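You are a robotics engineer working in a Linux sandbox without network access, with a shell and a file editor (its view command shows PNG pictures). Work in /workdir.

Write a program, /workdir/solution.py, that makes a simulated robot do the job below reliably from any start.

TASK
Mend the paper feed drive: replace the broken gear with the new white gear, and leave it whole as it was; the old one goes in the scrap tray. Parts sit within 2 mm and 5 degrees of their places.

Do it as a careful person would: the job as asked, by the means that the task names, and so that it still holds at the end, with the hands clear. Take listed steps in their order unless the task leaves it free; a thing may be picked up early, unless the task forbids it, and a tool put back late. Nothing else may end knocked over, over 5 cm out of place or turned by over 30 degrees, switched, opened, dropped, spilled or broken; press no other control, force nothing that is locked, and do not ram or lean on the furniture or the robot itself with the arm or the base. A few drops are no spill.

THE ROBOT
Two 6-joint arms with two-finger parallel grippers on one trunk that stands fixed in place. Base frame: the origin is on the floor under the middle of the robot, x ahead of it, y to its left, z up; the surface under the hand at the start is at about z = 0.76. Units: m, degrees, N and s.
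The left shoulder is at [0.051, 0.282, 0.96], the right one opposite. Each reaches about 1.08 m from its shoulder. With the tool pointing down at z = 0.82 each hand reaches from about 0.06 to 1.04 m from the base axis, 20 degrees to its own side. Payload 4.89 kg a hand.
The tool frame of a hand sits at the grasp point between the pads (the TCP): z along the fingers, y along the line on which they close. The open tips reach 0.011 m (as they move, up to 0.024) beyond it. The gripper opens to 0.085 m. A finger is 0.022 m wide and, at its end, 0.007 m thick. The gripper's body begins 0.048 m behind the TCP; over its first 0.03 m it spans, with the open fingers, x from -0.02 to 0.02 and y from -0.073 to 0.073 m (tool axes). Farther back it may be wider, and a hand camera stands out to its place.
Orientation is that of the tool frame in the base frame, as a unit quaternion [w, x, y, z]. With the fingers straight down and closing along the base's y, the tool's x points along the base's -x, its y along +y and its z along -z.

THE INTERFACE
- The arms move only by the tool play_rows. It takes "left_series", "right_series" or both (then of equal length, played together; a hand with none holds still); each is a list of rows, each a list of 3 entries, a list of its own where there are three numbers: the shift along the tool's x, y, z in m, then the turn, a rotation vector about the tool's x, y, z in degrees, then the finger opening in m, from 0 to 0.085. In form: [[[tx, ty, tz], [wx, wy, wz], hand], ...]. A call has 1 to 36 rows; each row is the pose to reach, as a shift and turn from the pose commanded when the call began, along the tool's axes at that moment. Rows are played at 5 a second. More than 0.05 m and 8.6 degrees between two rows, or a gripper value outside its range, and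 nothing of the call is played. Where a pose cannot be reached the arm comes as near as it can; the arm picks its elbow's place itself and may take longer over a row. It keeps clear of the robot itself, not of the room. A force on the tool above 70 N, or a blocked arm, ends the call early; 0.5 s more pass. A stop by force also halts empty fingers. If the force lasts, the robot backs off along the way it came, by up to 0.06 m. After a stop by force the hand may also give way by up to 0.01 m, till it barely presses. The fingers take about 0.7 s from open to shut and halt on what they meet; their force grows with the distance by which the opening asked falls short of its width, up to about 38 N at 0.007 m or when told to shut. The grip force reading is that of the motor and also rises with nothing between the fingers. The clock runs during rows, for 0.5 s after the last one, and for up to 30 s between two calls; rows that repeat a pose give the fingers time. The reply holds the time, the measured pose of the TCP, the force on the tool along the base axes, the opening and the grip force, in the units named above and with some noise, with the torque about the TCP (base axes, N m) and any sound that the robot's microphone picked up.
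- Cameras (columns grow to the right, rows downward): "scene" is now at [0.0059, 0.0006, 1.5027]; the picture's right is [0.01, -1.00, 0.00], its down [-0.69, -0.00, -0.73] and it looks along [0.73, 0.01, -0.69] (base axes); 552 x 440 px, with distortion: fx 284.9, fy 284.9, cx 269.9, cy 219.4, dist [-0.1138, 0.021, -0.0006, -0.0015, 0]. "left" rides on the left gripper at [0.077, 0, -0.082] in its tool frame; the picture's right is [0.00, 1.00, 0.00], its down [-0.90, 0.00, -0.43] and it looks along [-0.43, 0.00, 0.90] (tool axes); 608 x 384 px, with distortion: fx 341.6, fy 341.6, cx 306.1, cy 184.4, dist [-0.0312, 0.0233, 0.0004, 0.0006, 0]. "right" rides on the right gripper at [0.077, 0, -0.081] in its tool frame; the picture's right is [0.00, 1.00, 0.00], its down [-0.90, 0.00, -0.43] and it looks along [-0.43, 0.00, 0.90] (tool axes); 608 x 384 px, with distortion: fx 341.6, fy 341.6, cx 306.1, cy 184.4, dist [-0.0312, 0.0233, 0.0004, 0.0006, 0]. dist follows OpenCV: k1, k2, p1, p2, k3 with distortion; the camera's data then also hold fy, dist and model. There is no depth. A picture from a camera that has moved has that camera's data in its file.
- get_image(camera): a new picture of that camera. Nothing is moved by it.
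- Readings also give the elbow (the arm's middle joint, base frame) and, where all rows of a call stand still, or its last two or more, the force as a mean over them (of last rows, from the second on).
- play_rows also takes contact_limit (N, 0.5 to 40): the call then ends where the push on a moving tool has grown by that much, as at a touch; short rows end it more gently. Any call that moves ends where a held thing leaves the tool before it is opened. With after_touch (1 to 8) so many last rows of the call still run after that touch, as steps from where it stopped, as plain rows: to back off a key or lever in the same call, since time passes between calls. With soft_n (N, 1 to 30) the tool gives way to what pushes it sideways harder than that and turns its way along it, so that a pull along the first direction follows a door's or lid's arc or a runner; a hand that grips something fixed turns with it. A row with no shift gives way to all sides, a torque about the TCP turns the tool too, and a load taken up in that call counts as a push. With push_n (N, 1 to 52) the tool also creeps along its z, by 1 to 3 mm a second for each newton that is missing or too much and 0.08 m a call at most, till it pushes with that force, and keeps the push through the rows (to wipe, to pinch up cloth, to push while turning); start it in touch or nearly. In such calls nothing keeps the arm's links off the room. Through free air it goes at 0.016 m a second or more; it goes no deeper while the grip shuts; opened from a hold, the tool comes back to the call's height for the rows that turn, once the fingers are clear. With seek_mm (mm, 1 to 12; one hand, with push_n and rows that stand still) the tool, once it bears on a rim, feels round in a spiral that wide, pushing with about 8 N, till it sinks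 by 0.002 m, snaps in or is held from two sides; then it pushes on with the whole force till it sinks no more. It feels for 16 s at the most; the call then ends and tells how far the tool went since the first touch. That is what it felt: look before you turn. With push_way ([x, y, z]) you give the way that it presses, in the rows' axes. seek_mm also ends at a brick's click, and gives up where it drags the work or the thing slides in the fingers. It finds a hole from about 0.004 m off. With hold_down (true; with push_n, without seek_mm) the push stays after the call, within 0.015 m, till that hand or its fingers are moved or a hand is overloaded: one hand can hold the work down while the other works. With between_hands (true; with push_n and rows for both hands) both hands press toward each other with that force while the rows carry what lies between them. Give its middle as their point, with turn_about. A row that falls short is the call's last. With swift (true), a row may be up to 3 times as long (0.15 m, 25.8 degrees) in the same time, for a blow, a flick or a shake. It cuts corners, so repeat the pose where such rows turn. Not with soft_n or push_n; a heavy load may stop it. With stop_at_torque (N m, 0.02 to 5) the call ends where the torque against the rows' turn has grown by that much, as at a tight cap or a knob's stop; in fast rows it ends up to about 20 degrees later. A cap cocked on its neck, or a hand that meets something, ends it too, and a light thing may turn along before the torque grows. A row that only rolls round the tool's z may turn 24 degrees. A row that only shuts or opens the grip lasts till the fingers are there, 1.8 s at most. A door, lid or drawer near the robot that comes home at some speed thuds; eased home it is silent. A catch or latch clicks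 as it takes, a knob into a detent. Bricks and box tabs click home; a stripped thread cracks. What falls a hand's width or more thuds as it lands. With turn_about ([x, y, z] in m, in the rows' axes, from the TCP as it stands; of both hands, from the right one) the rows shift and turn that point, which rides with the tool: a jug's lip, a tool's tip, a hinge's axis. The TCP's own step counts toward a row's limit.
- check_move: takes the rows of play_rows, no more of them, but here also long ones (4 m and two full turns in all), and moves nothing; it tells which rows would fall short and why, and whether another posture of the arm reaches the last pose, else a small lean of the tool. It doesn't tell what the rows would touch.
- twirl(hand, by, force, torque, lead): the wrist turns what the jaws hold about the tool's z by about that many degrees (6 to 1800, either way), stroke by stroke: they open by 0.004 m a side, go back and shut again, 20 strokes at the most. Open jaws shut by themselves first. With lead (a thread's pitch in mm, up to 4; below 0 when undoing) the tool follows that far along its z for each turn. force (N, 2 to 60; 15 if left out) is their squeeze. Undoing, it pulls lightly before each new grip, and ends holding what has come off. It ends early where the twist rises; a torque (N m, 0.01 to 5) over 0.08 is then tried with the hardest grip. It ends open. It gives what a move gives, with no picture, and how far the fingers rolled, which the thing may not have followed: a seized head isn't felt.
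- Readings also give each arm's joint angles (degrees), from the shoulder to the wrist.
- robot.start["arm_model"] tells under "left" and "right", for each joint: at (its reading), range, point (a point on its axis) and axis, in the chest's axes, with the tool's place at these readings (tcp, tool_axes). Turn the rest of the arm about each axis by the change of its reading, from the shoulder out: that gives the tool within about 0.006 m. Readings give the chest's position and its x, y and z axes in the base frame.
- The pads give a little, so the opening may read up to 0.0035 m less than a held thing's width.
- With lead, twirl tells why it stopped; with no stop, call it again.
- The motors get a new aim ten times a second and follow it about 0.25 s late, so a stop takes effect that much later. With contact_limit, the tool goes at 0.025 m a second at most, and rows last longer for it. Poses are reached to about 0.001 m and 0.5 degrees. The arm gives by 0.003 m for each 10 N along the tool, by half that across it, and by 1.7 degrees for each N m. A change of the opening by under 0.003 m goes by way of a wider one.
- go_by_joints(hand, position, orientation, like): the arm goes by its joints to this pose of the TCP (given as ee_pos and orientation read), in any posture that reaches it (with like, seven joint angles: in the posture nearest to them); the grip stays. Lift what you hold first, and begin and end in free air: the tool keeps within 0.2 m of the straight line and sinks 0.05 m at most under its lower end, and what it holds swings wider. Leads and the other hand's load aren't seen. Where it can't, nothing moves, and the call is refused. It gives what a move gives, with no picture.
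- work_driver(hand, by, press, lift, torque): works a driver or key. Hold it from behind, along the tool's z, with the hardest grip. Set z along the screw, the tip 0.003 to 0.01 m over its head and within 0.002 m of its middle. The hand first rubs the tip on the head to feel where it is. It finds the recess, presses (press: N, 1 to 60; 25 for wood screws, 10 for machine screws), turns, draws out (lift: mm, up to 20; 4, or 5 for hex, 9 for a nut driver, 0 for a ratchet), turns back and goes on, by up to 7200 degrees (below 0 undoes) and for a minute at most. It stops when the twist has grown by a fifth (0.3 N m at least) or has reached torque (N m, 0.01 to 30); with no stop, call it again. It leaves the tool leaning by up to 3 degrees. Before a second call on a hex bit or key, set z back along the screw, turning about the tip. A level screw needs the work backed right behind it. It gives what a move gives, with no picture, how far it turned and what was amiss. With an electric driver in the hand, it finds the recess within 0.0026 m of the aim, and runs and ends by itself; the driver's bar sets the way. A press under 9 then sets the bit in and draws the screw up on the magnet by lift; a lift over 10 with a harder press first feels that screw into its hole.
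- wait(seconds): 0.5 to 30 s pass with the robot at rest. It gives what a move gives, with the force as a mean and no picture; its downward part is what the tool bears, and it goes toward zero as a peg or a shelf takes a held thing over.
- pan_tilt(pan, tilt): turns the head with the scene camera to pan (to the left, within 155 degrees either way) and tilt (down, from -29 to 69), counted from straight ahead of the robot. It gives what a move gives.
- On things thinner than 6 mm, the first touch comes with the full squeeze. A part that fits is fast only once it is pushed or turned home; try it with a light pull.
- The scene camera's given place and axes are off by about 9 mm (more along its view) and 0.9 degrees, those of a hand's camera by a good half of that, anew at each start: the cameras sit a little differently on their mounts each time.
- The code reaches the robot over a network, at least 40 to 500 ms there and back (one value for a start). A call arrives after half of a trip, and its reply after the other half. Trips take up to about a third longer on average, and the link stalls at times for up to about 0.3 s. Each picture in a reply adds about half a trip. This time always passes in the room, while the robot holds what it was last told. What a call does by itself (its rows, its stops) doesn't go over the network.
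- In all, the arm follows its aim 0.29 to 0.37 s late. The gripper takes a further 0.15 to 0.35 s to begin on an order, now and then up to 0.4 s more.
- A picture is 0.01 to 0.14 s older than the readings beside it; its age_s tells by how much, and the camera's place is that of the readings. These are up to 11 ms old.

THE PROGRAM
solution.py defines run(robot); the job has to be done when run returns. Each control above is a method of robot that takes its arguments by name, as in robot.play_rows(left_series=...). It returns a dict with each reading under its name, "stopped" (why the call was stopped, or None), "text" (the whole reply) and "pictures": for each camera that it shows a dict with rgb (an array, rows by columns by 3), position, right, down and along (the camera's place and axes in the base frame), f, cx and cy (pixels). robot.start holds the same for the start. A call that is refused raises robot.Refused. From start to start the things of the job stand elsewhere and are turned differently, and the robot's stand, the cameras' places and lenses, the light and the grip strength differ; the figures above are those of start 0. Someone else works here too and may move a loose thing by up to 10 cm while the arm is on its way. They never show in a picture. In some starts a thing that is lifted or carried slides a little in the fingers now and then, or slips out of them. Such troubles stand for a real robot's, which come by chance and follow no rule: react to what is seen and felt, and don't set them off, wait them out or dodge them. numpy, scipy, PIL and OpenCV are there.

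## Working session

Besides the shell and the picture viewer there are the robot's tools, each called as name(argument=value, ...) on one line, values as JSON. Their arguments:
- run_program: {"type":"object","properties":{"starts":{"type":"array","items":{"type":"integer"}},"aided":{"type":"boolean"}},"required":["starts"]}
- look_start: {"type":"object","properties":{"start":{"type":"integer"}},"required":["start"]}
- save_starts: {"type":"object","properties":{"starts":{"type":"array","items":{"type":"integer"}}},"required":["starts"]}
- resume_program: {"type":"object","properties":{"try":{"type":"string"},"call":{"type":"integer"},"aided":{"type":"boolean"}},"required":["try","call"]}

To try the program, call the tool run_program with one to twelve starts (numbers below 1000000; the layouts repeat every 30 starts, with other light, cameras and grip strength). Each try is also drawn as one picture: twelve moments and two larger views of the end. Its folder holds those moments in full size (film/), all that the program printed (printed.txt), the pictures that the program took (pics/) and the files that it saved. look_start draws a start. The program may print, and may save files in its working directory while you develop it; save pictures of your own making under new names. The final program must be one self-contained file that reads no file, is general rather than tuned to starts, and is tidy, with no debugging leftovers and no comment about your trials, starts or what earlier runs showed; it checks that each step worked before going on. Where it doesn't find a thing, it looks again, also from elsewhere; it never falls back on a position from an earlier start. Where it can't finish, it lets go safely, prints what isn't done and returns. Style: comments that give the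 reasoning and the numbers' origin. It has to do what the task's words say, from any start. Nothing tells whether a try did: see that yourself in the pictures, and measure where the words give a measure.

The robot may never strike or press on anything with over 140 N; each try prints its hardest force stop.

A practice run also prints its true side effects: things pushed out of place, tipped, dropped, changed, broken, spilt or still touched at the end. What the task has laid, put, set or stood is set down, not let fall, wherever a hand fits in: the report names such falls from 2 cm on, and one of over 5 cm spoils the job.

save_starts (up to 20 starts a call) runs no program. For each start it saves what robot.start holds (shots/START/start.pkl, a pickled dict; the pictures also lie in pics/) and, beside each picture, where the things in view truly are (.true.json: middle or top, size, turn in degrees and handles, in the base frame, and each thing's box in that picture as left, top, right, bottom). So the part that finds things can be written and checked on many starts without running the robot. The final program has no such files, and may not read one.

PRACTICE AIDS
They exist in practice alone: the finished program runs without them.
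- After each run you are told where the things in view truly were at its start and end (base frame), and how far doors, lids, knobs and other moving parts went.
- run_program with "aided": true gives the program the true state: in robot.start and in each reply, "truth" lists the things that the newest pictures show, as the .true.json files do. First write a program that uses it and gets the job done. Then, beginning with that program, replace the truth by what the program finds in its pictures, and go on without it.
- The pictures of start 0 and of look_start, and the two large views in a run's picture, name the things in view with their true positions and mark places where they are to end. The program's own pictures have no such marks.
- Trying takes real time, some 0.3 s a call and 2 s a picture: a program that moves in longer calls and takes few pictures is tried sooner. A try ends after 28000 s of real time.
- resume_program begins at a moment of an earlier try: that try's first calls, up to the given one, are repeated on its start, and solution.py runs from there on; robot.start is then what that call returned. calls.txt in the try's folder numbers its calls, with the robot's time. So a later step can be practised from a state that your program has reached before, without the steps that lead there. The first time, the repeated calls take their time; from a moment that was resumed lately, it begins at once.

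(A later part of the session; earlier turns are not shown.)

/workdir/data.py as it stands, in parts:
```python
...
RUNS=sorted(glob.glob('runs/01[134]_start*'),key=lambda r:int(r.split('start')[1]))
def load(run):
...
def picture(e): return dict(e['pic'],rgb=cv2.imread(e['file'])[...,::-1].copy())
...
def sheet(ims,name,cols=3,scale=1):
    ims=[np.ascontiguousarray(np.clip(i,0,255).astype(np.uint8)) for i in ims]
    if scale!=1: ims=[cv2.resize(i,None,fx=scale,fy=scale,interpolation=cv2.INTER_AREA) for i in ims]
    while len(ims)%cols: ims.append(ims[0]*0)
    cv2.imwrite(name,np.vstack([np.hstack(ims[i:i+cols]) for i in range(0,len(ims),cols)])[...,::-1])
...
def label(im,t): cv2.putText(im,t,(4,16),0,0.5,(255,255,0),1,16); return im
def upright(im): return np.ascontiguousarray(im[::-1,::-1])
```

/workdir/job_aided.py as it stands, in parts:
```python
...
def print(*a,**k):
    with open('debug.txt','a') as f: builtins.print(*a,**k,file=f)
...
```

```bash
cd /workdir && ls && wc -l *.py && cat v_core.py
```

```text
ba.py
data.py
dim1.py
dim2.py
dim3.py
dim4.py
e1.py
e2.py
e3.py
e4.py
e5.py
e6.py
e7.py
job_aided.py
lib.py
m0.npy
m1.npy
m_core.py
mk.sh
mont.py
mounts.pkl
o1.py
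pics
pose0.pkl
reach.py
runs
shots
solution.py
start0
stats1.py
t1.py
t_cal.py
tab.py
v_core.py
v_drive.py
vis.py
z1.py
   29 ba.py
   34 data.py
   57 dim1.py
   51 dim2.py
   23 dim3.py
   49 dim4.py
   16 e1.py
   20 e2.py
   38 e3.py
   25 e4.py
   12 e5.py
   11 e6.py
   21 e7.py
  171 job_aided.py
   65 lib.py
   92 m_core.py
   19 mont.py
   14 o1.py
   32 reach.py
  459 solution.py
   14 stats1.py
   19 t1.py
   16 t_cal.py
   10 tab.py
  285 v_core.py
   45 v_drive.py
   30 vis.py
   10 z1.py
 1667 total
import cv2
import numpy as np
from scipy.optimize import least_squares
from scipy.spatial.transform import Rotation

MM = 0.001
UP = np.array([0.0, 0.0, 1.0])


# ---------------------------------------------------------------- geometry

def turn(axis, degrees):
    return Rotation.from_rotvec(np.radians(degrees) * np.asarray(axis, float)).as_matrix()


def unit(v):
    return v / np.maximum(np.linalg.norm(v, axis=-1, keepdims=True), 1e-12)


def wrap(angle, period=360.0):
    return (angle + period / 2) % period - period / 2


class Pose:
    """A frame: a * b chains two frames, pose(points) maps points out of it."""

    def __init__(self, p=(0, 0, 0), R=np.eye(3)):
        self.p, self.R = np.array(p, float), np.array(R, float)

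    def __mul__(self, other):
        return Pose(self(other.p), self.R @ other.R)

    def __call__(self, points):
        return np.asarray(points, float) @ self.R.T + self.p

    def inv(self):
        return Pose(-self.R.T @ self.p, self.R.T)

    def moved(self, shift):
        return Pose(self.p + shift, self.R)

    def nudged(self, step):
        """Shifted by step[:3] (mm) and turned by step[3:] (degrees), along its own axes."""
        step = np.asarray(step, float)
        return self * Pose(step[:3] * MM, Rotation.from_rotvec(step[3:], degrees=True).as_matrix())

    def step_to(self, other):
        gap = self.inv() * other
        return np.r_[gap.p / MM, Rotation.from_matrix(gap.R).as_rotvec(degrees=True)]

    def scatter(self, steps, points):
        """The points as each of many nudged poses would map them: steps x points x 3."""
        spins = Rotation.from_rotvec(steps[:, 3:], degrees=True).as_matrix()
        return points @ (self.R @ spins).swapaxes(1, 2) + self(steps[:, None, :3] * MM)

    @property
    def yaw(self):
        return np.degrees(np.arctan2(self.R[1, 0] - self.R[0, 1], self.R[0, 0] + self.R[1, 1]))

    @property
    def tilt(self):
        return np.degrees(np.arccos(np.clip(self.R[2, 2], -1, 1)))


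def flat(x, y, z, yaw=0.0):
    return Pose((x, y, z), turn(UP, yaw))


def corners(low, high):
    return np.array([[x, y, z] for x in (low[0], high[0]) for y in (low[1], high[1])
                     for z in (low[2], high[2])]) * MM


def circle(radius, z, count=24):
    a = np.arange(count) * 2 * np.pi / count
    return np.column_stack([radius * np.cos(a), radius * np.sin(a), np.full(count, z)]) * MM


# ---------------------------------------------------------------- pictures

# The hand camera in the tool frame as specified (its axes: right, down, along).
CAMERA = Pose((0.077, 0, -0.082), turn((0, 1, 0), -25.5) @ turn(UP, 90))


class View:
    """One hand-camera picture. `mount` corrects the camera's stated place on the hand."""

    def __init__(self, picture, opening, mount):
        self.rgb = np.asarray(picture["rgb"], np.float32)
        self.smooth = cv2.GaussianBlur(self.rgb, (0, 0), 0.6)
        self.K = np.array([[picture["f"], 0, picture["cx"]],
                           [0, picture.get("fy", picture["f"]), picture["cy"]], [0, 0, 1]])
        self.dist = np.array(picture.get("dist", np.zeros(5)), float)
        axes = np.column_stack([picture["right"], picture["down"], picture["along"]])
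        self.stated = Pose(picture["position"], Rotation.from_matrix(axes).as_matrix())
        self.tool = self.stated * CAMERA.inv()
        self.maps = {}
        self.remount(mount)
        self.hidden = self.silhouette([self.tool(part) for part in finger_hulls(opening)], 9)

    def remount(self, mount):
        self.camera = self.stated.nudged(mount)

    def project(self, points):
        q = (points - self.camera.p) @ self.camera.R
        depth = np.maximum(q[..., 2], 0.01)
        x, y = np.clip(q[..., 0] / depth, -2, 2), np.clip(q[..., 1] / depth, -2, 2)
        k1, k2, p1, p2, k3 = self.dist
        r = x * x + y * y
        gain = 1 + r * (k1 + r * (k2 + r * k3))
        u = x * gain + 2 * p1 * x * y + p2 * (r + 2 * x * x)
        v = y * gain + 2 * p2 * x * y + p1 * (r + 2 * y * y)
        return np.stack([self.K[0, 0] * u + self.K[0, 2], self.K[1, 1] * v + self.K[1, 2]], -1)

    def on_level(self, pixels, z):
        """Where the rays through these pixels meet the height z."""
        xy = cv2.undistortPoints(np.asarray(pixels, float).reshape(-1, 1, 2), self.K, self.dist)
        rays = np.column_stack([xy.reshape(-1, 2), np.ones(len(xy))]) @ self.camera.R.T
        return self.camera.p + rays * ((z - self.camera.p[2]) / np.minimum(rays[:, 2:], -0.05))

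    def sample(self, pixels, image=None):
        image = self.smooth if image is None else image
        count = pixels.size // 2
        grid = np.resize(pixels.astype(np.float32), (count // 1024 + 1, 1024, 2))
        values = cv2.remap(image, grid, None, cv2.INTER_LINEAR, borderMode=cv2.BORDER_CONSTANT)
        return values.reshape(-1, *image.shape[2:])[:count].reshape(pixels.shape[:-1] + image.shape[2:])

    def ridges(self, width):
        """Edge map, smeared over `width` pixels, as (cos, sin) of twice the edge's normal.

        Faint and bold edges count nearly alike, so the clear cover shows; the broad slopes of
        the table's sheen drop out in the difference of two blurs."""
        if width not in self.maps:
            image = cv2.GaussianBlur(self.rgb, (0, 0), 1.0)
            gx, gy = cv2.Sobel(image, -1, 1, 0) / 8, cv2.Sobel(image, -1, 0, 1) / 8
            xx, xy, yy = (gx * gx).sum(2), (gx * gy).sum(2), (gy * gy).sum(2)
            edge = np.dstack([xx - yy, 2 * xy]) * ((1 - self.hidden) / (xx + yy + 6))[..., None]
            ridge = cv2.GaussianBlur(edge, (0, 0), width) - cv2.GaussianBlur(edge, (0, 0), 3 * width + 2)
            self.maps[width] = (ridge * (1 - self.hidden)[..., None]).astype(np.float32)
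        return self.maps[width]

    def silhouette(self, hulls, margin):
        mask = np.zeros(self.rgb.shape[:2], np.uint8)
        for hull in hulls:
            cv2.fillConvexPoly(mask, cv2.convexHull(np.round(self.project(hull)).astype(np.int32)), 1)
        return cv2.dilate(mask, np.ones((margin, margin), np.uint8))

    def shows(self, pixels, mask=None):
        mask = self.hidden if mask is None else mask
        u, v = np.round(pixels[..., 0]).astype(int), np.round(pixels[..., 1]).astype(int)
        h, w = mask.shape
        inside = (u > 2) & (u < w - 3) & (v > 2) & (v < h - 3)
        return inside & (mask[np.clip(v, 0, h - 1), np.clip(u, 0, w - 1)] == 0)


def tip_reach(opening):
    """How far the finger tips stand beyond the TCP: 11 mm open, 24 mm shut, on an arc."""
    return 0.024 - 0.013 * (max(opening - 0.01, 0) / 0.075) ** 2


def finger_hulls(opening):
    """Pad and linkage of each finger as convex hulls in the tool frame."""
    y, z = opening / 2 / MM, tip_reach(opening) / MM
    tip = corners((-11, y, z - 1), (11, y + 7, z))
    root = corners((-11, y, z - 45), (11, y + 16, z - 22))
    knuckle = corners((-20, y + 2, -70), (20, 73, z - 50))
    return [np.vstack(part) * (1, side, 1) for part in ((tip, root), (root, knuckle)) for side in (1, -1)]


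# ---------------------------------------------------------------- fitting edge models
# A model gives, for a camera at `eye` (in the thing's own frame), rows of six numbers:
# a point on an edge and the edge's direction.

def line(a, b, step=2.0):
    a, b = np.array(a, float), np.array(b, float)
    count = max(1, round(np.linalg.norm(b - a) / step))
    points = a + (b - a) * ((np.arange(count) + 0.5) / count)[:, None]
    return np.hstack([points * MM, np.tile(unit(b - a), (count, 1))])


def ring(radius, z, count):
    points = circle(radius, z, count)
    return np.hstack([points, unit(np.cross(UP, points))])


def frame_edges(half_x, half_y, z, trim, step=2.0):
    """The four straight sides of a rectangle, `trim` short of its corners."""
    return np.vstack([line((s * half_x, trim - half_y, z), (s * half_x, half_y - trim, z), step) for s in (1, -1)]
                     + [line((trim - half_x, s * half_y, z), (half_x - trim, s * half_y, z), step) for s in (1, -1)])


def edge_score(views, pose, steps, model, width):
    """How well the model's edges lie on edges in the pictures, for each nudged pose."""
    total = np.zeros(len(steps))
    for view in views:
        edges = model(pose.inv()(view.camera.p))
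        ends = np.vstack([edges[:, :3], edges[:, :3] + 0.5 * MM * edges[:, 3:]])
        for i in range(0, len(steps), 2000):
            start, end = np.split(view.project(pose.scatter(steps[i:i + 2000], ends)), 2, axis=1)
            u, v = np.moveaxis(unit(end - start), -1, 0)
            found = view.sample(start, view.ridges(width))
            total[i:i + 2000] += np.mean(found[..., 0] * (v * v - u * u) - found[..., 1] * 2 * u * v, axis=1)
    return total / len(views)


def search(score, pose, span, count=1500, rounds=4):
    """The best pose within +-span: sample evenly, then ever closer round the best samples.

    score(steps, round) rates the nudged poses. Returns the pose and its score."""
    random, span = np.random.default_rng(0), np.array(span, float)
    steps = random.uniform(-1, 1, (count, 6)) * span
    spread = 2 * span / count ** (1 / np.count_nonzero(span))
    for index in range(rounds):
        best = steps[np.argsort(-score(steps, index))[:12]]
        steps = np.vstack([best, np.repeat(best, 40, axis=0) + random.normal(0, 0.6, (480, 6)) * spread])
        spread = spread * 0.6
    scores = score(steps, rounds)
    return pose.nudged(steps[np.argmax(scores)]), scores.max()


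def search_edges(views, pose, model, span, count=1500, width=4):
    return search(lambda steps, index: edge_score(views, pose, steps, model, max(1, width >> index)),
                  pose, span, count)


def find_edges(view, pose, edges, reach, run):
    """For each model point, the colour step across its edge that is nearest and clearest.

    Returns the model points in view, their edge normals, the pixels found and a weight
    that grows from 0 to 1 as the step rises out of the picture's grain."""
    points = pose(edges[:, :3])
    pixels = view.project(points)
    along = unit(view.project(points + 0.2 * MM * edges[:, 3:] @ pose.R.T) - pixels)
    seen = view.shows(pixels)
    pixels, along = pixels[seen], along[seen]
    normal = along[:, ::-1] * (1, -1)
    offsets = np.arange(-reach - 1, reach + 1.01, 0.5)
    grid = (pixels[:, None, None] + offsets[:, None, None] * normal[:, None, None]
            + np.linspace(-run, run, 2 * int(np.ceil(run)) + 1)[:, None] * along[:, None, None])
    profile = view.sample(grid).mean(2)
    slope = np.linalg.norm(profile[:, 2:] - profile[:, :-2], axis=-1)
    left, mid, right = slope[:, :-2], slope[:, 1:-1], slope[:, 2:]
    offsets = offsets[2:-2]
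    clear = mid / (mid + 6.0) * ((mid >= left) & (mid > right))
    best = np.argmax(clear * np.exp(-0.5 * (offsets / (0.7 * reach)) ** 2), axis=1)
    pick = np.arange(len(best)), best
    bend = np.minimum(left[pick] - 2 * mid[pick] + right[pick], -1e-6)
    offset = offsets[best] + np.clip(0.25 * (left[pick] - right[pick]) / bend, -0.25, 0.25)
    return edges[seen, :3], normal, pixels + offset[:, None] * normal, clear[pick]


def misfit(view, pose, match):
    points, normal, found, _ = match
    return np.sum((view.project(pose(points)) - found) * normal, axis=1)


def solve(residuals, weight, step, slack, scale):
    """Robust Gauss-Newton steps. `slack` is how far each unknown may be off beforehand."""
    free = np.flatnonzero(slack)
    for _ in range(3):
        error = residuals(step)
        slope = np.column_stack([residuals(step + 0.01 * np.eye(len(step))[i]) - error for i in free]) / 0.01
        # Neighbouring edge points share their errors, so each counts as if it were 1.5 px off.
        weighted = slope.T * (weight ** 2 / (1 + (error / scale) ** 2) / 1.5 ** 2)
        prior = 1 / np.array(slack, float)[free] ** 2
        step = step.copy()
        step[free] -= np.linalg.solve(weighted @ slope + np.diag(prior), weighted @ error + prior * step[free])
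    return step


def fit(views, pose, model, slack, reaches=(3, 2, 1.5, 1.5), run=2.0):
    """Pull the model onto the pictures' edges. Returns the pose and the share of edges met."""
    step = np.zeros(6)
    for reach in reaches:
        now = pose.nudged(step)
        matches = [find_edges(view, now, model(now.inv()(view.camera.p)), reach, run) for view in views]
        weight = np.concatenate([match[3] for match in matches])
        if len(weight) < 12:
            return now, 0.0

        def residuals(step):
            return np.concatenate([misfit(view, pose.nudged(step), match) for view, match in zip(views, matches)])

        step = solve(residuals, weight, step, slack, reach / 4)
    return pose.nudged(step), np.mean((np.abs(residuals(step)) < 0.7) & (weight > 0.3))
```

```bash
cd /workdir && cat v_drive.py t_cal.py data.py m_core.py
```

```text
from v_core import *


def drive_edges(eye):
    """Plate, clamps and yellow label of the drive. Its frame is the middle of the plate's top."""
    x, y = eye[:2] / MM
    edges = [line((-29.9, 40, 0), (-29.9, 67, 0)), line((-33.2, 38.5, 0), (-30.4, 38.5, 0), 1),
             line((-33.2, 69, 0), (-30.4, 69, 0), 1)]
    for s in (1, -1):
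        edges.append(line((34.2 * s, -69, 0), (34.2 * s, 69, 0), 3))
        if s * x > 36:
            edges.append(line((34.2 * s, -69, -1.9), (34.2 * s, 69, -1.9), 3))
        z = 2.7 if s * y > 70 else 0
        edges.append(line((-8, 71.1 * s, z), (8, 71.1 * s, z), 1.5))
        for t in (1, -1):
            if s * y < 77:
                edges.append(line((12 * t, 76 * s, 0), (28 * t, 76 * s, 0)))
            z = 2.7 if t * x < 9 else 0
            edges.append(line((9 * t, 72 * s, z), (9 * t, (85 if z else 75) * s, z)))
    return np.vstack(edges)


def calibrate(views, drive):
    """Find the drive and the camera's true place on the hand together, from several sides."""
    matches = []
    for view in views:
        pose, _ = search_edges([view], drive, drive_edges, (16, 16, 0, 0, 0, 5), 2500)
        pose, _ = search_edges([view], pose, drive_edges, (4, 4, 8, 0, 0, 1), 800, 2)
        pose, share = fit([view], pose, drive_edges, (5, 5, 5, 1, 1, 1))
        matches.append(find_edges(view, pose, drive_edges(pose.inv()(view.camera.p)), 1.5, 2))

    def residuals(step):
        for view in views:
            view.remount(step[:6])
        return np.concatenate([misfit(view, drive.nudged(step[6:]), match) for view, match in zip(views, matches)])

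    step = np.zeros(12)
    for scale in (20, 5, 1, 0.4, 0.4):
        weight = np.concatenate([match[3] for match in matches])
        step = solve(residuals, weight, step, (5, 5, 5, 0.6, 0.6, 0.6, 20, 20, 0.3, 0.05, 0.05, 5), scale)
        share = np.mean((np.abs(residuals(step)) < 0.7) & (weight > 0.3))
        if scale <= 1:
            pose = drive.nudged(step[6:])
            matches = [find_edges(view, pose, drive_edges(pose.inv()(view.camera.p)), 1.5, 2) for view in views]
    return step[:6], drive.nudged(step[6:]), share
from data import *
from v_drive import *
import time
M={}
rng=np.random.default_rng(1)
for r in RUNS:
    L=load(r); d=tdrive(L)
    for side in ('left','right'):
        E=[e for e in L if e['tag']=='cal' and e['side']==side]
        if not E: continue
        t=time.time()
        V=[View(picture(e),e['w'],np.zeros(6)) for e in E]
        m,p,share=calibrate(V,d.nudged(rng.normal(0,1,6)*(4,4,0,0,0,1.5)))
        M[r,side]=(m,p.p,p.R)
        print(r[5:].ljust(12),side[0],len(V),m,d.step_to(p),round(share,2),round(time.time()-t,1))
pickle.dump(M,open('mounts.pkl','wb'))
import glob,pickle,cv2,numpy as np,os
from v_core import *
np.set_printoptions(suppress=True,linewidth=220,precision=2)
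NAMES=dict(cover='clear gear cover',blue='blue gear',old='broken gear',new='white gear',board='gear peg board',tray='scrap tray',black='black gear')
RUNS=sorted(glob.glob('runs/01[134]_start*'),key=lambda r:int(r.split('start')[1]))
def load(run):
    L=pickle.load(open(run+'/log.pkl','rb'))
    F=sorted(f for f in glob.glob(run+'/pics/*.png') if not os.path.basename(f).startswith('000'))
    assert len(F)==len(L),(run,len(F),len(L))
    T={}
    for e,f in zip(L,F):
        e['file']=f
        for t in e['truth'] or []:
            if 'centre' in t: T[t['name']]=t
        e['T']={k:T[n] for k,n in NAMES.items() if n in T}
        e['seen']=[k for k,n in NAMES.items() if any(t['name']==n for t in e['truth'] or [])]
    for k in NAMES:
        first=next((e['T'][k] for e in L if k in e['T']),None)
        for e in L: e['T'].setdefault(k,first)
    return L
def picture(e): return dict(e['pic'],rgb=cv2.imread(e['file'])[...,::-1].copy())
def tpose(e,k):
    t=e['T'][k]; return flat(t['centre'][0],t['centre'][1],t['foot_top_z'][0],t['yaw']+90)
def tdrive(L):
    c=L[1]['T']['cover']['centre']; return flat(round(c[0],2),round(c[1],2),0.802)
def sheet(ims,name,cols=3,scale=1):
    ims=[np.ascontiguousarray(np.clip(i,0,255).astype(np.uint8)) for i in ims]
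    if scale!=1: ims=[cv2.resize(i,None,fx=scale,fy=scale,interpolation=cv2.INTER_AREA) for i in ims]
    while len(ims)%cols: ims.append(ims[0]*0)
    cv2.imwrite(name,np.vstack([np.hstack(ims[i:i+cols]) for i in range(0,len(ims),cols)])[...,::-1])
def draw(im,px,col=(255,0,255),r=1):
    for p in np.asarray(px).reshape(-1,2): cv2.circle(im,tuple(np.round(p*16).astype(int)),int(r*16),col,-1,16,4)
def label(im,t): cv2.putText(im,t,(4,16),0,0.5,(255,255,0),1,16); return im
def upright(im): return np.ascontiguousarray(im[::-1,::-1])


# ---------------------------------------------------------------- parts and grips

class Part:
    def __init__(self, name, width, height, grip_height, spread):
        self.name, self.width, self.height = name, width * MM, height * MM
        self.grip_height, self.open = grip_height * MM, (width + spread) * MM

    def grip(self, yaw, lean):
        R = downward(yaw, lean)
        c, s = np.cos(np.radians(lean)), np.sin(np.radians(lean))
        below = (self.grip_height - 0.0018 - 0.011 * s) / c
        return Pose(UP * self.grip_height - R[:, 2] * (tip_reach(self.width) - below), R)


COVER = Part("cover", 54, 36, 22, 22)
BLUE = Part("blue", 44, 27, 15.5, 13)
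OLD = Part("old", 39, 22, 9.2, 13)
NEW = Part("new", 39, 22, 9.2, 13)


def downward(yaw, lean=0.0):
    return turn(UP, yaw) @ turn((0, 1, 0), -lean) @ np.diag([-1.0, 1.0, -1.0])


def heading(tool):
    return np.degrees(np.arctan2(-tool.R[0, 1], tool.R[1, 1]))


class Arm:
    def __init__(self, robot, side):
        self.robot, self.side, self.sign = robot, side, 1 if side == "left" else -1
        self.note(robot.start)
        self.aim, self.opening = self.pose, 0.085
        self.mount = np.zeros(6)

    def note(self, reply):
        w, x, y, z = reply[self.side + "_orientation"]
        self.pose = Pose(reply[self.side + "_ee_pos"], Rotation.from_quat([x, y, z, w]).as_matrix())
        self.width = reply[self.side + "_grip_width"]
        self.force = np.array(reply[self.side + "_ft_force"])
        self.torque = np.array(reply[self.side + "_ft_torque"])
        self.text = reply["text"]
        self.reply = reply

    def spare_reach(self, tool):
        wrist = tool.p - 0.242 * tool.R[:, 2] - (0.06, 0.42 * self.sign, 0.96)
        bearing = np.arctan2(wrist[1], wrist[0]) + self.sign * np.arcsin(min(1, 0.133 / np.hypot(*wrist[:2])))
        out = np.array([np.cos(bearing), np.sin(bearing), 0])
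        joint = wrist - 0.1 * unit(np.cross(tool.R[:, 2], np.cross(UP, out)))
        return 0.817 - np.hypot(joint @ out, joint[2])

    def play(self, poses, **options):
        back = self.aim.inv()
        rows = [[back(pose.p).tolist(), Rotation.from_matrix(back.R @ pose.R).as_rotvec(degrees=True).tolist(),
                 float(self.opening)] for pose in poses]
        reply = self.robot.play_rows(**{self.side + "_series": rows}, **options)
        self.note(reply)
        done = not reply["stopped"] and "out of reach" not in self.text
        self.aim = poses[-1] if done and "push_n" not in options and "soft_n" not in options else self.pose
        return done

    def move(self, *goals, step=0.03, rest=1, opening=None, **options):
        if opening is not None:
            self.opening = opening
        poses, start = [], self.aim
        for goal in goals or [self.aim]:
            spin = Rotation.from_matrix(start.R.T @ goal.R).as_rotvec()
            if abs(heading(goal) - heading(start)) > 180:
                spin = spin - 2 * np.pi * unit(spin)
            count = int(max(np.linalg.norm(goal.p - start.p) / step, np.degrees(np.linalg.norm(spin)) / 8)) + 1
            poses += [Pose(start.p + (goal.p - start.p) * k, start.R @ Rotation.from_rotvec(spin * k).as_matrix())
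                      for k in np.arange(1, count + 1) / count]
            start = goal
        poses += [start] * rest
        return all(self.play(poses[i:i + 36], **options) for i in range(0, len(poses), 36))

    def at_height(self, z, tool=None):
        tool = tool or self.aim
        return tool.moved(UP * (z - tool.p[2]))

    def travel(self, goal, z, **options):
        return self.move(self.at_height(max(z, self.aim.p[2])), self.at_height(max(z, goal.p[2]), goal), goal, **options)

    def align(self, goal, tolerance, tries=3):
        for _ in range(tries):
            error = np.r_[(self.pose.p - goal.p) / MM, Rotation.from_matrix(self.pose.R @ goal.R.T).as_rotvec(degrees=True)]
            if np.linalg.norm(error[:3] * (1, 1, 0.5)) < tolerance / MM and np.linalg.norm(error[3:]) < 0.7:
                break
            self.aim = self.aim.nudged(0.7 * error)
            self.move(goal, step=0.002, rest=1)
```

```bash
cd /workdir && cat job_aided.py; cat dim4.py
```

```text
import pickle
np.set_printoptions(suppress=True, linewidth=220, precision=4)
LOG=[]; TRUTH={}
import builtins
def print(*a,**k):
    with open('debug.txt','a') as f: builtins.print(*a,**k,file=f)
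NAMES=dict(cover='clear gear cover',blue='blue gear',old='broken gear',new='white gear',board='gear peg board',tray='scrap tray',black='black gear')
def learn(truth,tag):
    for t in truth or []:
        if 'centre' in t and t['name'] in NAMES.values():
            TRUTH[t['name']]=t
def true_pose(key):
    t=TRUTH[NAMES[key]]
    return flat(t['centre'][0],t['centre'][1],t['foot_top_z'][0],t['yaw']+90)
def show(key):
    t=TRUTH.get(NAMES[key])
    return '%s %s yaw %s tilt %s %s'%(key,t['centre'],t['yaw'],t['tilt'],t['foot_top_z'])
EV=[]
def say(arm,tag):
    extra=[l[:90] for l in arm.text.split('\n') if not l.startswith(('left_','right_','chest','head','time_s','left joints','right joints'))]
    print('  ',arm.side[0],tag,'t',arm.reply['time_s'],'p',arm.pose.p,'err',((arm.pose.p-arm.aim.p)*1000).round(1),'F',arm.force,'T',arm.torque,'w',arm.width,extra)
def shot(arm,tag,*keys):
    r=arm.robot.get_image(camera=arm.side)
    old={k:TRUTH.get(NAMES[k]) for k in NAMES}
    learn(r.get('truth'),tag)
    pic={k:v for k,v in r['pictures'][arm.side].items() if k!='rgb'}
    LOG.append(dict(tag=tag,side=arm.side,p=arm.pose.p,R=arm.pose.R,w=arm.width,pic=pic,truth=r.get('truth')))
    for k in NAMES:
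        if k not in keys and old[k] and np.linalg.norm(np.subtract(old[k]['centre'],TRUTH[NAMES[k]]['centre']))>0.004:
            print('   MOVED',k,old[k]['centre'],old[k]['yaw'],'->',show(k))
    seen=[t['name'] for t in r.get('truth') or []]
    for k in keys: print('      ',tag,show(k),'' if NAMES[k] in seen else 'NOT IN VIEW','in hand',(arm.pose.inv()(true_pose(k).p)*1000).round(1))

class Job:
    def __init__(s,robot):
        s.robot=robot; s.arms=[Arm(robot,'left'),Arm(robot,'right')]; s.active=None; s.calibrated=set()
        learn(robot.start.get('truth'),'start')
    def park(s,arm):
        arm.travel(Pose((0.5,0.5*arm.sign,1.08),downward(0)),0.95,step=0.045,rest=2,opening=0.085)
    def use(s,arm):
        if s.active is arm: return
        s.park(s.arms[arm is s.arms[0]]); s.active=arm
        if arm.side not in s.calibrated:
            s.calibrated.add(arm.side)
            for yaw,dist in ((0,0.2),(-45,0.19),(-90,0.19),(-125,0.19)):
                for lean in range(0,45,5):
                    R=downward(yaw*arm.sign,lean)
                    tool=Pose(s.drive.p-dist*(R@CAMERA.R[:,2])-R@CAMERA.p,R)
                    tool=arm.at_height(max(tool.p[2],0.885),tool)
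                    if arm.spare_reach(tool)>0.012: break
                else:
                    print('no view',yaw); continue
                arm.move(tool,step=0.04,rest=2,opening=0.085); say(arm,'cal %d %d'%(yaw,lean)); shot(arm,'cal')
    def plan(s,part,sources,targets,arms=None):
        # sources/targets: lists of (pose, yaw options or None)
        best=None
        for arm in arms or s.arms:
            for lean in range(0,26,5):
                def ok(pose,g): return min(arm.spare_reach((pose*g).moved(UP*dz)) for dz in (0,0.06))>0.012
                g=part.grip(-90*arm.sign,lean)
                picks=[]
                for opts in (sources,targets):
                    c=[(cost+abs(wrap(pose.yaw))/30,k) for k,(pose,cost) in enumerate(opts) if ok(pose,g) and abs(wrap(heading(pose*g)))<130]
                    picks.append(min(c) if c else None)
                if None in picks: continue
                cost=picks[0][0]+picks[1][0]+lean/2+(0 if arm is s.active or (s.active is None and arm.sign>0) else 6)
                if best is None or cost<best[0]: best=(cost,arm,g,sources[picks[0][1]][0],targets[picks[1][1]][0],lean)
        if best is None: raise RuntimeError('no plan')
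        print('PLAN',part.name,best[1].side,'lean',best[5],best[3].p,round(best[3].yaw),'->',best[4].p,round(best[4].yaw))
        return best[1:5]
    def spun(s,pose,cost=0): return [(flat(*pose.p,y),cost) for y in range(-120,121,15)]
    def hover(s,pose,g):
        return (pose*g).moved(UP*0.044)
    def pick(s,arm,part,g,pose,fixed):
        s.use(arm); s.part=part
        for k in range(3):
            arm.travel(s.hover(pose,g),0.875,opening=part.open,rest=2); arm.align(arm.aim,0.002); say(arm,'hover'); shot(arm,part.name+' before',part.name)
            if fixed: break
            now=true_pose(part.name)
            d=np.linalg.norm(now.p-pose.p); pose=Pose(now.p,now.R if part is COVER else pose.R)
            if d<0.004: break
        arm.move((pose*g).moved(UP*0.0),step=0.005,contact_limit=10); say(arm,'down'); arm.align(pose*g,0.0013); say(arm,'aligned')
        arm.move(opening=0,rest=2); say(arm,'grip')
        arm.move(arm.aim.moved(UP*0.012),step=0.003,rest=0); say(arm,'lift')
        arm.move(arm.aim.moved(UP*0.032),step=0.008,rest=1); say(arm,'lift'); shot(arm,part.name+' lifted',part.name)
        return arm.width>part.width-0.005
    def carry(s,arm,part,g,pose):
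        ok=arm.travel((pose*g).moved(UP*(0.044 if part is not COVER else 0.04)),0.847+g.p[2],rest=2); say(arm,'carry'); shot(arm,part.name+' carried',part.name)
        if arm.width<part.width-0.005: raise RuntimeError('dropped')
    def release(s,arm,part):
        arm.move(opening=part.open,rest=1); say(arm,'open')
        arm.move(arm.aim.moved(UP*0.046),step=0.008,rest=2); shot(arm,part.name+' after',part.name)
    def lay(s,arm,part,g,pose):
        arm.move((pose*g).moved(UP*0.016),step=0.01)
        arm.move((pose*g).moved(UP*-0.006),step=0.002,contact_limit=4); say(arm,'touch')
        s.release(arm,part)
    def thread(s,arm,part,g,pose,tip,known):
        held=arm.pose.inv()(true_pose(part.name).p)
        slid=(arm.pose.R@(held-g.inv().p))[2]
        goal=(pose*g).moved(UP*(-slid if abs(slid)>0.002 else 0))
        arm.move(goal.moved(UP*(tip+0.008)),step=0.01)
        arm.move(goal.moved(UP*(tip+0.003)),step=0.002,rest=2); say(arm,'ready'); shot(arm,part.name+' ready',part.name)
        err=goal.p-arm.pose.p; err[2]=0
        goal2=goal.moved(err*0.7)
        arm.move(goal2.moved(UP*(tip-0.008)),step=0.0015,contact_limit=5); say(arm,'enter'); print('      off',((arm.pose.p-goal.p)*1000).round(1))
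        if arm.pose.p[2]-goal.p[2]>tip-0.005:
            arm.move(rest=3,push_n=10,seek_mm=4,push_way=(arm.aim.R.T@-UP).tolist()); say(arm,'SEEK'); print('      off',((arm.pose.p-goal.p)*1000).round(1))
        arm.move(arm.at_height(goal.p[2]-0.003),step=0.003,contact_limit=8); say(arm,'seat'); print('      off',((arm.pose.p-goal.p)*1000).round(1))
        s.release(arm,part)
    def work(s):
        for arm in s.arms:
            arm.move(arm.at_height(1.1),Pose((0.62,0.27*arm.sign,1.1),downward(0)),rest=2); shot(arm,'survey')
        for k in NAMES: print(show(k))
        c=true_pose('cover'); s.drive=drive=flat(c.p[0],c.p[1],0.802)
        seat={'old':drive*flat(0,-0.0038,0.001),'blue':drive*flat(0,-0.0325,0.001)}
        def clear(p):
            d=[]
            for k,h in (('board',(0.068,0.068)),('tray',(0.05,0.065))):
                for q in p(corners((-50,-62,0),(50,62,0))).tolist()+p([[0,0,0],[0.05,0,0],[-0.05,0,0],[0,0.06,0],[0,-0.06,0]]).tolist():
                    d.append(np.max(np.abs(true_pose(k).inv()(q)[:2])-h))
            return min(d)
        spots=[(drive*flat(x,y,-0.042),np.hypot(x,y)*20) for x in (-0.125,-0.1,-0.05,0,0.03) for y in np.arange(-0.3,0.3,0.02) if (x<-0.11 or y<-0.185)]
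        spots=[(p,c) for p,c in spots if clear(p)>0.008]
        arm,gc,src,spot=s.plan(COVER,[(drive,0)],spots); carm=arm
        if not s.pick(arm,COVER,gc,src,True): raise RuntimeError('lost')
        s.carry(arm,COVER,gc,spot); s.lay(arm,COVER,gc,spot)
        def pegs():
            b=true_pose('board'); w=true_pose('new')
            return [flat(*b((x*0.038,y*0.038,0))[:2],0.766) for x in (1,-1) for y in (1,-1) if np.linalg.norm(b((x*0.038,y*0.038,0))[:2]-w.p[:2])>0.03]
        arm,gb,src,peg=s.plan(BLUE,[(seat['blue'],0)],sum([s.spun(p,np.linalg.norm(p.p-drive.p)*5) for p in pegs()],[])); barm=arm
        if not s.pick(arm,BLUE,gb,src,True): raise RuntimeError('lost')
        s.carry(arm,BLUE,gb,peg)
        peg=Pose(min(pegs(),key=lambda p:np.linalg.norm(p.p-peg.p)).p,peg.R); arm.move(s.hover(peg,gb))
        s.thread(arm,BLUE,gb,peg,0.010,False)
        t=true_pose('tray'); t=flat(t.p[0],t.p[1],t.p[2]+0.004,t.yaw)
        arm,g,src,dst=s.plan(OLD,[(seat['old'],0)],[(flat(*t.p,t.yaw+y),0) for y in range(-180,180,90)]+[(flat(*t.p,t.yaw+y),2) for y in range(-135,180,90)])
        if not s.pick(arm,OLD,g,src,True): raise RuntimeError('lost')
        s.carry(arm,OLD,g,dst)
        t=true_pose('tray'); dst=Pose((t.p[0],t.p[1],dst.p[2]),dst.R); arm.move(s.hover(dst,g))
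        s.lay(arm,OLD,g,dst)
        arm,g,src,dst=s.plan(NEW,s.spun(true_pose('new')),[(seat['old'],0)])
        if not s.pick(arm,NEW,g,src,False): raise RuntimeError('lost')
        s.carry(arm,NEW,g,dst); s.thread(arm,NEW,g,dst,0.0245,True)
        print('PLAN blue back'); arm=barm
        if not s.pick(arm,BLUE,gb,Pose(true_pose('blue').p,peg.R),False): raise RuntimeError('lost')
        s.carry(arm,BLUE,gb,seat['blue']); s.thread(arm,BLUE,gb,seat['blue'],0.030,True)
        print('PLAN cover back'); arm=carm
        if not s.pick(arm,COVER,gc,true_pose('cover'),False): raise RuntimeError('lost')
        s.carry(arm,COVER,gc,drive)
        held=arm.pose.inv()(true_pose('cover').p); slid=arm.pose.R@(held-gc.inv().p)
        goal=(drive*gc).moved(-slid*(np.abs(slid)>0.0012))
        arm.move(goal.moved(UP*0.012),step=0.005,rest=2); say(arm,'ready'); shot(arm,'cover ready','cover')
        arm.move(goal.moved(UP*-0.005),step=0.0015,contact_limit=15); say(arm,'seat'); print('      off',((arm.pose.p-goal.p)*1000).round(1))
        s.release(arm,COVER)
        arm.move(arm.aim.moved(UP*0.05),opening=0.085); shot(arm,'end','cover','blue','new')
def run(robot):
    job=Job(robot)
    try: job.work()
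    except RuntimeError as e:
        print('ABORT',e); arm=job.active
        builtins.print('ABORT',job.part.name,show(job.part.name))
        arm.move(arm.aim.moved(UP*0.12),opening=0.085,rest=2); shot(arm,'abort',*NAMES)
        c=np.array(TRUTH[NAMES[job.part.name]]['centre'])
        for yaw in (-90,-30,30):
            R=downward(yaw*arm.sign,0); tool=Pose(c-0.2*(R@CAMERA.R[:,2])-R@CAMERA.p,R)
            tool=arm.at_height(max(tool.p[2],0.885),tool)
            if arm.spare_reach(tool)>0.005: arm.move(tool,rest=2); shot(arm,'fallen '+job.part.name,job.part.name)
    finally:
        import os
        pickle.dump(LOG,open('log.pkl','wb'))
from v_core import *
import pickle,sys
np.set_printoptions(suppress=True,linewidth=200,precision=2)
ld=lambda n:pickle.load(open(f'runs/{n}_start0/log.pkl','rb'))
A,B,C,D=ld('005'),ld('006'),ld('007'),ld('010')
m=np.load('m1.npy'); drive=Pose(*pickle.load(open('pose0.pkl','rb')))
def toothed(N,rp,z,ph,add=0.8,ded=1.0,w=0.25):
    out=[]
    for frac,r,sl in ((0,rp+add,None),(0.5,rp-ded,None),(w,rp,-1),(-w,rp,1)):
        a=np.radians(ph)+(np.arange(N)+frac)*2*np.pi/N
        e=np.column_stack([np.cos(a),np.sin(a),0*a]);t=np.cross(UP,e)
        out.append(np.hstack([(e*r+UP*z)*MM,t if sl is None else unit(e+sl*0.4*t)]))
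    return np.vstack(out)
def fit(E,model,P,free,pose,occ=lambda v:v.hidden,reaches=(2,1.5,1.5,1,1,1),name='m1',run=0.5):
    V=[View(e['pic'],e['w'],m) for e in E]
    for reach in reaches:
        M=[];I=[]
        for v in V:
            eye=pose.inv()(v.camera.p); Ed=model(P,eye); mask=occ(v)
            seen=v.shows(v.project(pose(Ed[:,:3])),mask)
            M.append(find_edges(v,pose,Ed,reach,mask,run));I.append((eye,seen))
        def res(x):
            Q=dict(P); Q.update({k:P[k]+d for k,d in zip(free,x)})
            return np.concatenate([misfit(v,pose,(model(Q,eye)[seen,:3],)+mt[1:])*mt[3] for v,mt,(eye,seen) in zip(V,M,I)]+[x*0.05])
        r=least_squares(res,np.zeros(len(free)),loss='cauchy',f_scale=0.3,diff_step=None);P.update({k:P[k]+d for k,d in zip(free,r.x)})
    print(np.median(abs(r.fun)).round(3),{k:round(float(P[k]),2) for k in free})
    out=[]
    for v,mt,(eye,seen) in list(zip(V,M,I))[:3]:
        pts=model(P,eye)[seen,:3];px=v.project(pose(pts));c=np.round((px.min(0)+px.max(0))/2).astype(int);h=int(np.ptp(px,axis=0).max()/2+8);s=600/(2*h)
        im=cv2.warpAffine(v.rgb,np.array([[s,0,-(c[0]-h)*s],[0,s,-(c[1]-h)*s]]),(600,600),flags=cv2.INTER_CUBIC).clip(0,255).astype(np.uint8)
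        for p,e in zip(px,misfit(v,pose,(pts,)+mt[1:])):
            cv2.circle(im,tuple(np.round((p-c+h)*s*16).astype(int)),24,(0,255,0) if abs(e)<0.4 else (255,0,0),-1,16,4)
        out.append(im[::-1,::-1])
    while len(out)<3: out.append(out[0]*0)
    return np.hstack(out)
if __name__=='__main__':
  op=[e for e in A if e['tag']=='open']
  def blue(P,eye):
    E=np.vstack([toothed(56,P['rp'],P['zw'],P['ph'],P['add'],P['ded'],P['w']),ring(P['rh'],P['zh'],40)]);E[:,:2]+=np.array([P['x'],P['y']])*MM;return E
  def white(P,eye):
    E=np.vstack([toothed(50,P['rp'],P['zw'],P['ph'],P['add'],P['ded'],P['w']),toothed(16,P['rh'],P['zh'],P['ph2']),ring(P['rb'],P['zh'],16)]);E[:,:2]+=np.array([P['x'],P['y']])*MM;return E
  o=[]
  for ph in (0,3.2):
    im=fit([op[i] for i in (4,1,8,0,2,3,5,6,7)],blue,dict(rp=22.4,zw=18.5,ph=90+ph,add=.8,ded=1,w=.25,rh=7,zh=28,x=0,y=-32.4),['x','y','zw','zh','ph','rh','add','ded','w'],drive)
    o.append(im)
  for ph in (0,3.6):
    im=fit([op[i] for i in (4,1,8,0,2,3,5,6,7)],white,dict(rp=20,zw=13,ph=90+ph,ph2=90,add=.8,ded=1,w=.25,rh=6.4,rb=2,zh=23,x=0,y=-3.6),['x','y','zw','zh','ph','ph2','rh','add','ded','w'],drive)
    o.append(im)
  cv2.imwrite('pics/m1.png',np.vstack(o)[...,::-1][:, :1200])
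```

```bash
cd /workdir && python t_cal.py; ls runs; cat shots/0/*.true.json 2>/dev/null | head -80; ls shots/0 shots/0/*
```

```text
011_start1   l 4 [-3.81  2.43  5.22 -0.58 -0.15  0.05] [-0.75 -0.34  0.01  0.    0.    0.52] 0.73 1.0
011_start2   l 3 [ 0.85  3.48 -3.57 -0.08  0.18  0.09] [-0.14 -1.06 -0.03 -0.    0.    0.07] 0.88 0.7
011_start2   r 4 [-5.71  9.7  14.97  0.47  0.2   0.24] [ 6.78  2.84  0.03 -0.   -0.01  0.31] 0.62 1.0
013_start3   l 4 [-0.95 -1.29  4.9  -0.27 -0.23 -0.15] [-0.97  0.03  0.02  0.    0.   -0.49] 0.8 1.0
013_start4   l 3 [ 1.09  1.5  -2.76  0.15  0.33  0.12] [-0.69  0.07 -0.02 -0.   -0.    0.22] 0.89 0.7
013_start5   l 4 [ 4.07  3.4  -6.1   0.   -0.   -0.08] [ 5.91 -2.64 -0.03  0.   -0.   -0.26] 0.55 1.0
013_start5   r 4 [ 1.76  4.21  3.18  0.53  0.03 -0.07] [-0.   -0.16  0.    0.01 -0.01 -0.17] 0.86 1.0
013_start6   l 4 [ 3.48  5.68 11.6  -0.23 -0.05 -0.06] [ 6.73 -4.11  0.03  0.    0.   -0.39] 0.6 1.0
013_start7   l 4 [ 1.54  4.56 -3.77  0.03  0.08  0.03] [ 6.76 -0.29 -0.02 -0.   -0.   -0.3 ] 0.44 1.0
013_start8   l 4 [-5.74  0.38 -0.37 -0.26 -0.26  0.03] [-0.35 -0.41 -0.    0.01  0.    0.44] 0.87 1.0
013_start9   l 4 [ 4.66 -3.25 -6.47 -0.34  0.24 -0.02] [ 1.29 -0.25 -0.02  0.01 -0.    0.03] 0.77 1.0
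013_start10  l 4 [14.06  8.99 -0.03 -0.74  0.53 -0.02] [12.3  12.81 -0.01  0.    0.    0.49] 0.46 1.1
014_start11  l 4 [ 4.6   4.87 -1.48  0.32  0.19  0.11] [ 7.19  1.95 -0.01 -0.    0.   -0.12] 0.57 1.0
014_start11  r 4 [ 1.96 -0.55  0.65 -0.71 -0.26 -0.1 ] [-0.53  0.71  0.   -0.   -0.   -0.11] 0.85 1.0
014_start12  r 4 [ 3.33 -0.07 11.02 -0.49  0.26  0.02] [ 0.32 -0.85  0.04 -0.   -0.   -0.14] 0.8 1.0
014_start13  l 4 [ 9.45 10.28  0.33 -0.16  0.32 -0.02] [ 6.53 -3.32 -0.01 -0.   -0.   -0.12] 0.58 0.9
014_start14  r 3 [ 0.9  -4.9  -5.91  0.37  0.18 -0.01] [ 0.93  0.46 -0.01 -0.   -0.   -0.08] 0.81 0.7
014_start15  l 4 [ 1.25 -0.72 -8.72  0.12 -0.23 -0.09] [-2.45  2.96 -0.03  0.    0.   -0.47] 0.47 0.9
014_start16  l 4 [-0.44  4.31 -3.81 -0.08 -0.7  -0.22] [ 1.68 -2.61 -0.02  0.    0.    0.32] 0.35 0.9
014_start17  l 3 [-3.83 -1.94  5.63 -0.51 -0.04  0.02] [-0.33  0.38  0.03  0.   -0.    0.22] 0.83 0.7
014_start17  r 4 [-0.21  3.55  8.46  0.27 -0.14 -0.05] [ 7.73  2.96  0.02  0.   -0.   -0.03] 0.54 1.0
014_start18  l 3 [ 1.22 12.99  6.59 -0.4  -0.2  -0.13] [ -0.22 -16.55   0.    -0.    -0.    -0.51] 0.56 0.8
014_start18  r 4 [ 2.44 -4.05 -5.87  0.15 -0.03 -0.09] [-0.36 -0.76 -0.01  0.   -0.   -0.65] 0.92 1.0
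014_start19  l 4 [ 7.24  5.86  7.92 -0.24  0.27 -0.05] [ 7.54 -2.97  0.02  0.   -0.    0.03] 0.59 1.0
014_start30  l 4 [ 3.11  4.39  3.06  0.11 -0.24 -0.12] [-0.28  0.33  0.    0.    0.    0.08] 0.8 1.0
014_start30  r 4 [ 0.33 -1.06  1.51  0.21  0.74  0.27] [ 0.68 -0.42  0.01 -0.01 -0.01  0.15] 0.81 1.0
014_start31  l 4 [12.89 15.65  1.81 -0.7   0.41 -0.1 ] [12.79 12.59 -0.02  0.   -0.    0.31] 0.49 1.0
014_start32  l 3 [ 1.33 -0.87  3.81 -0.16  0.43  0.15] [ 0.64 -0.29 -0.01 -0.   -0.    0.41] 0.84 0.7
014_start32  r 4 [ 1.85  9.5  17.64 -0.08 -0.31 -0.18] [-2.87  2.34  0.04  0.    0.    0.32] 0.44 1.0
002_start1
003_start0
004_start0
005_start0
006_start0
007_start0
008_start0
009_start0
010_start0
011_start1
011_start2
012_start2
013_start10
013_start3
013_start4
013_start5
013_start6
013_start7
013_start8
013_start9
014_start11
014_start12
014_start13
014_start14
014_start15
014_start16
014_start17
014_start18
014_start19
014_start30
014_start31
014_start32
shots/0/start.pkl

shots/0:
pics
start.pkl

shots/0/pics:
000_left.json
000_left.png
000_left.true.json
000_right.json
000_right.png
000_right.true.json
000_scene.json
000_scene.png
000_scene.true.json
```

```bash
cd /workdir && cat > z2.py <<'E'
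from data import *
L=load(RUNS[0])
print([(i,e['tag']) for i,e in enumerate(L)])
ims=[label(upright(picture(e)['rgb']),'%d %s'%(i,e['tag'])) for i,e in enumerate(L)]
sheet(ims[:12],'pics/z2.png',3)
sheet(ims[12:24],'pics/z3.png',3)
E
python z2.py
```

```text
[(0, 'survey'), (1, 'survey'), (2, 'cal'), (3, 'cal'), (4, 'cal'), (5, 'cal'), (6, 'cover before'), (7, 'cover lifted'), (8, 'cover carried'), (9, 'cover after'), (10, 'blue before'), (11, 'blue lifted'), (12, 'blue carried'), (13, 'blue ready'), (14, 'blue after'), (15, 'old before'), (16, 'old lifted'), (17, 'old carried'), (18, 'old after'), (19, 'new before'), (20, 'new lifted'), (21, 'new carried'), (22, 'new ready'), (23, 'new after'), (24, 'blue before'), (25, 'blue lifted'), (26, 'blue carried'), (27, 'blue ready'), (28, 'blue after'), (29, 'cover before'), (30, 'cover lifted'), (31, 'cover carried'), (32, 'cover ready'), (33, 'cover after'), (34, 'end')]
```

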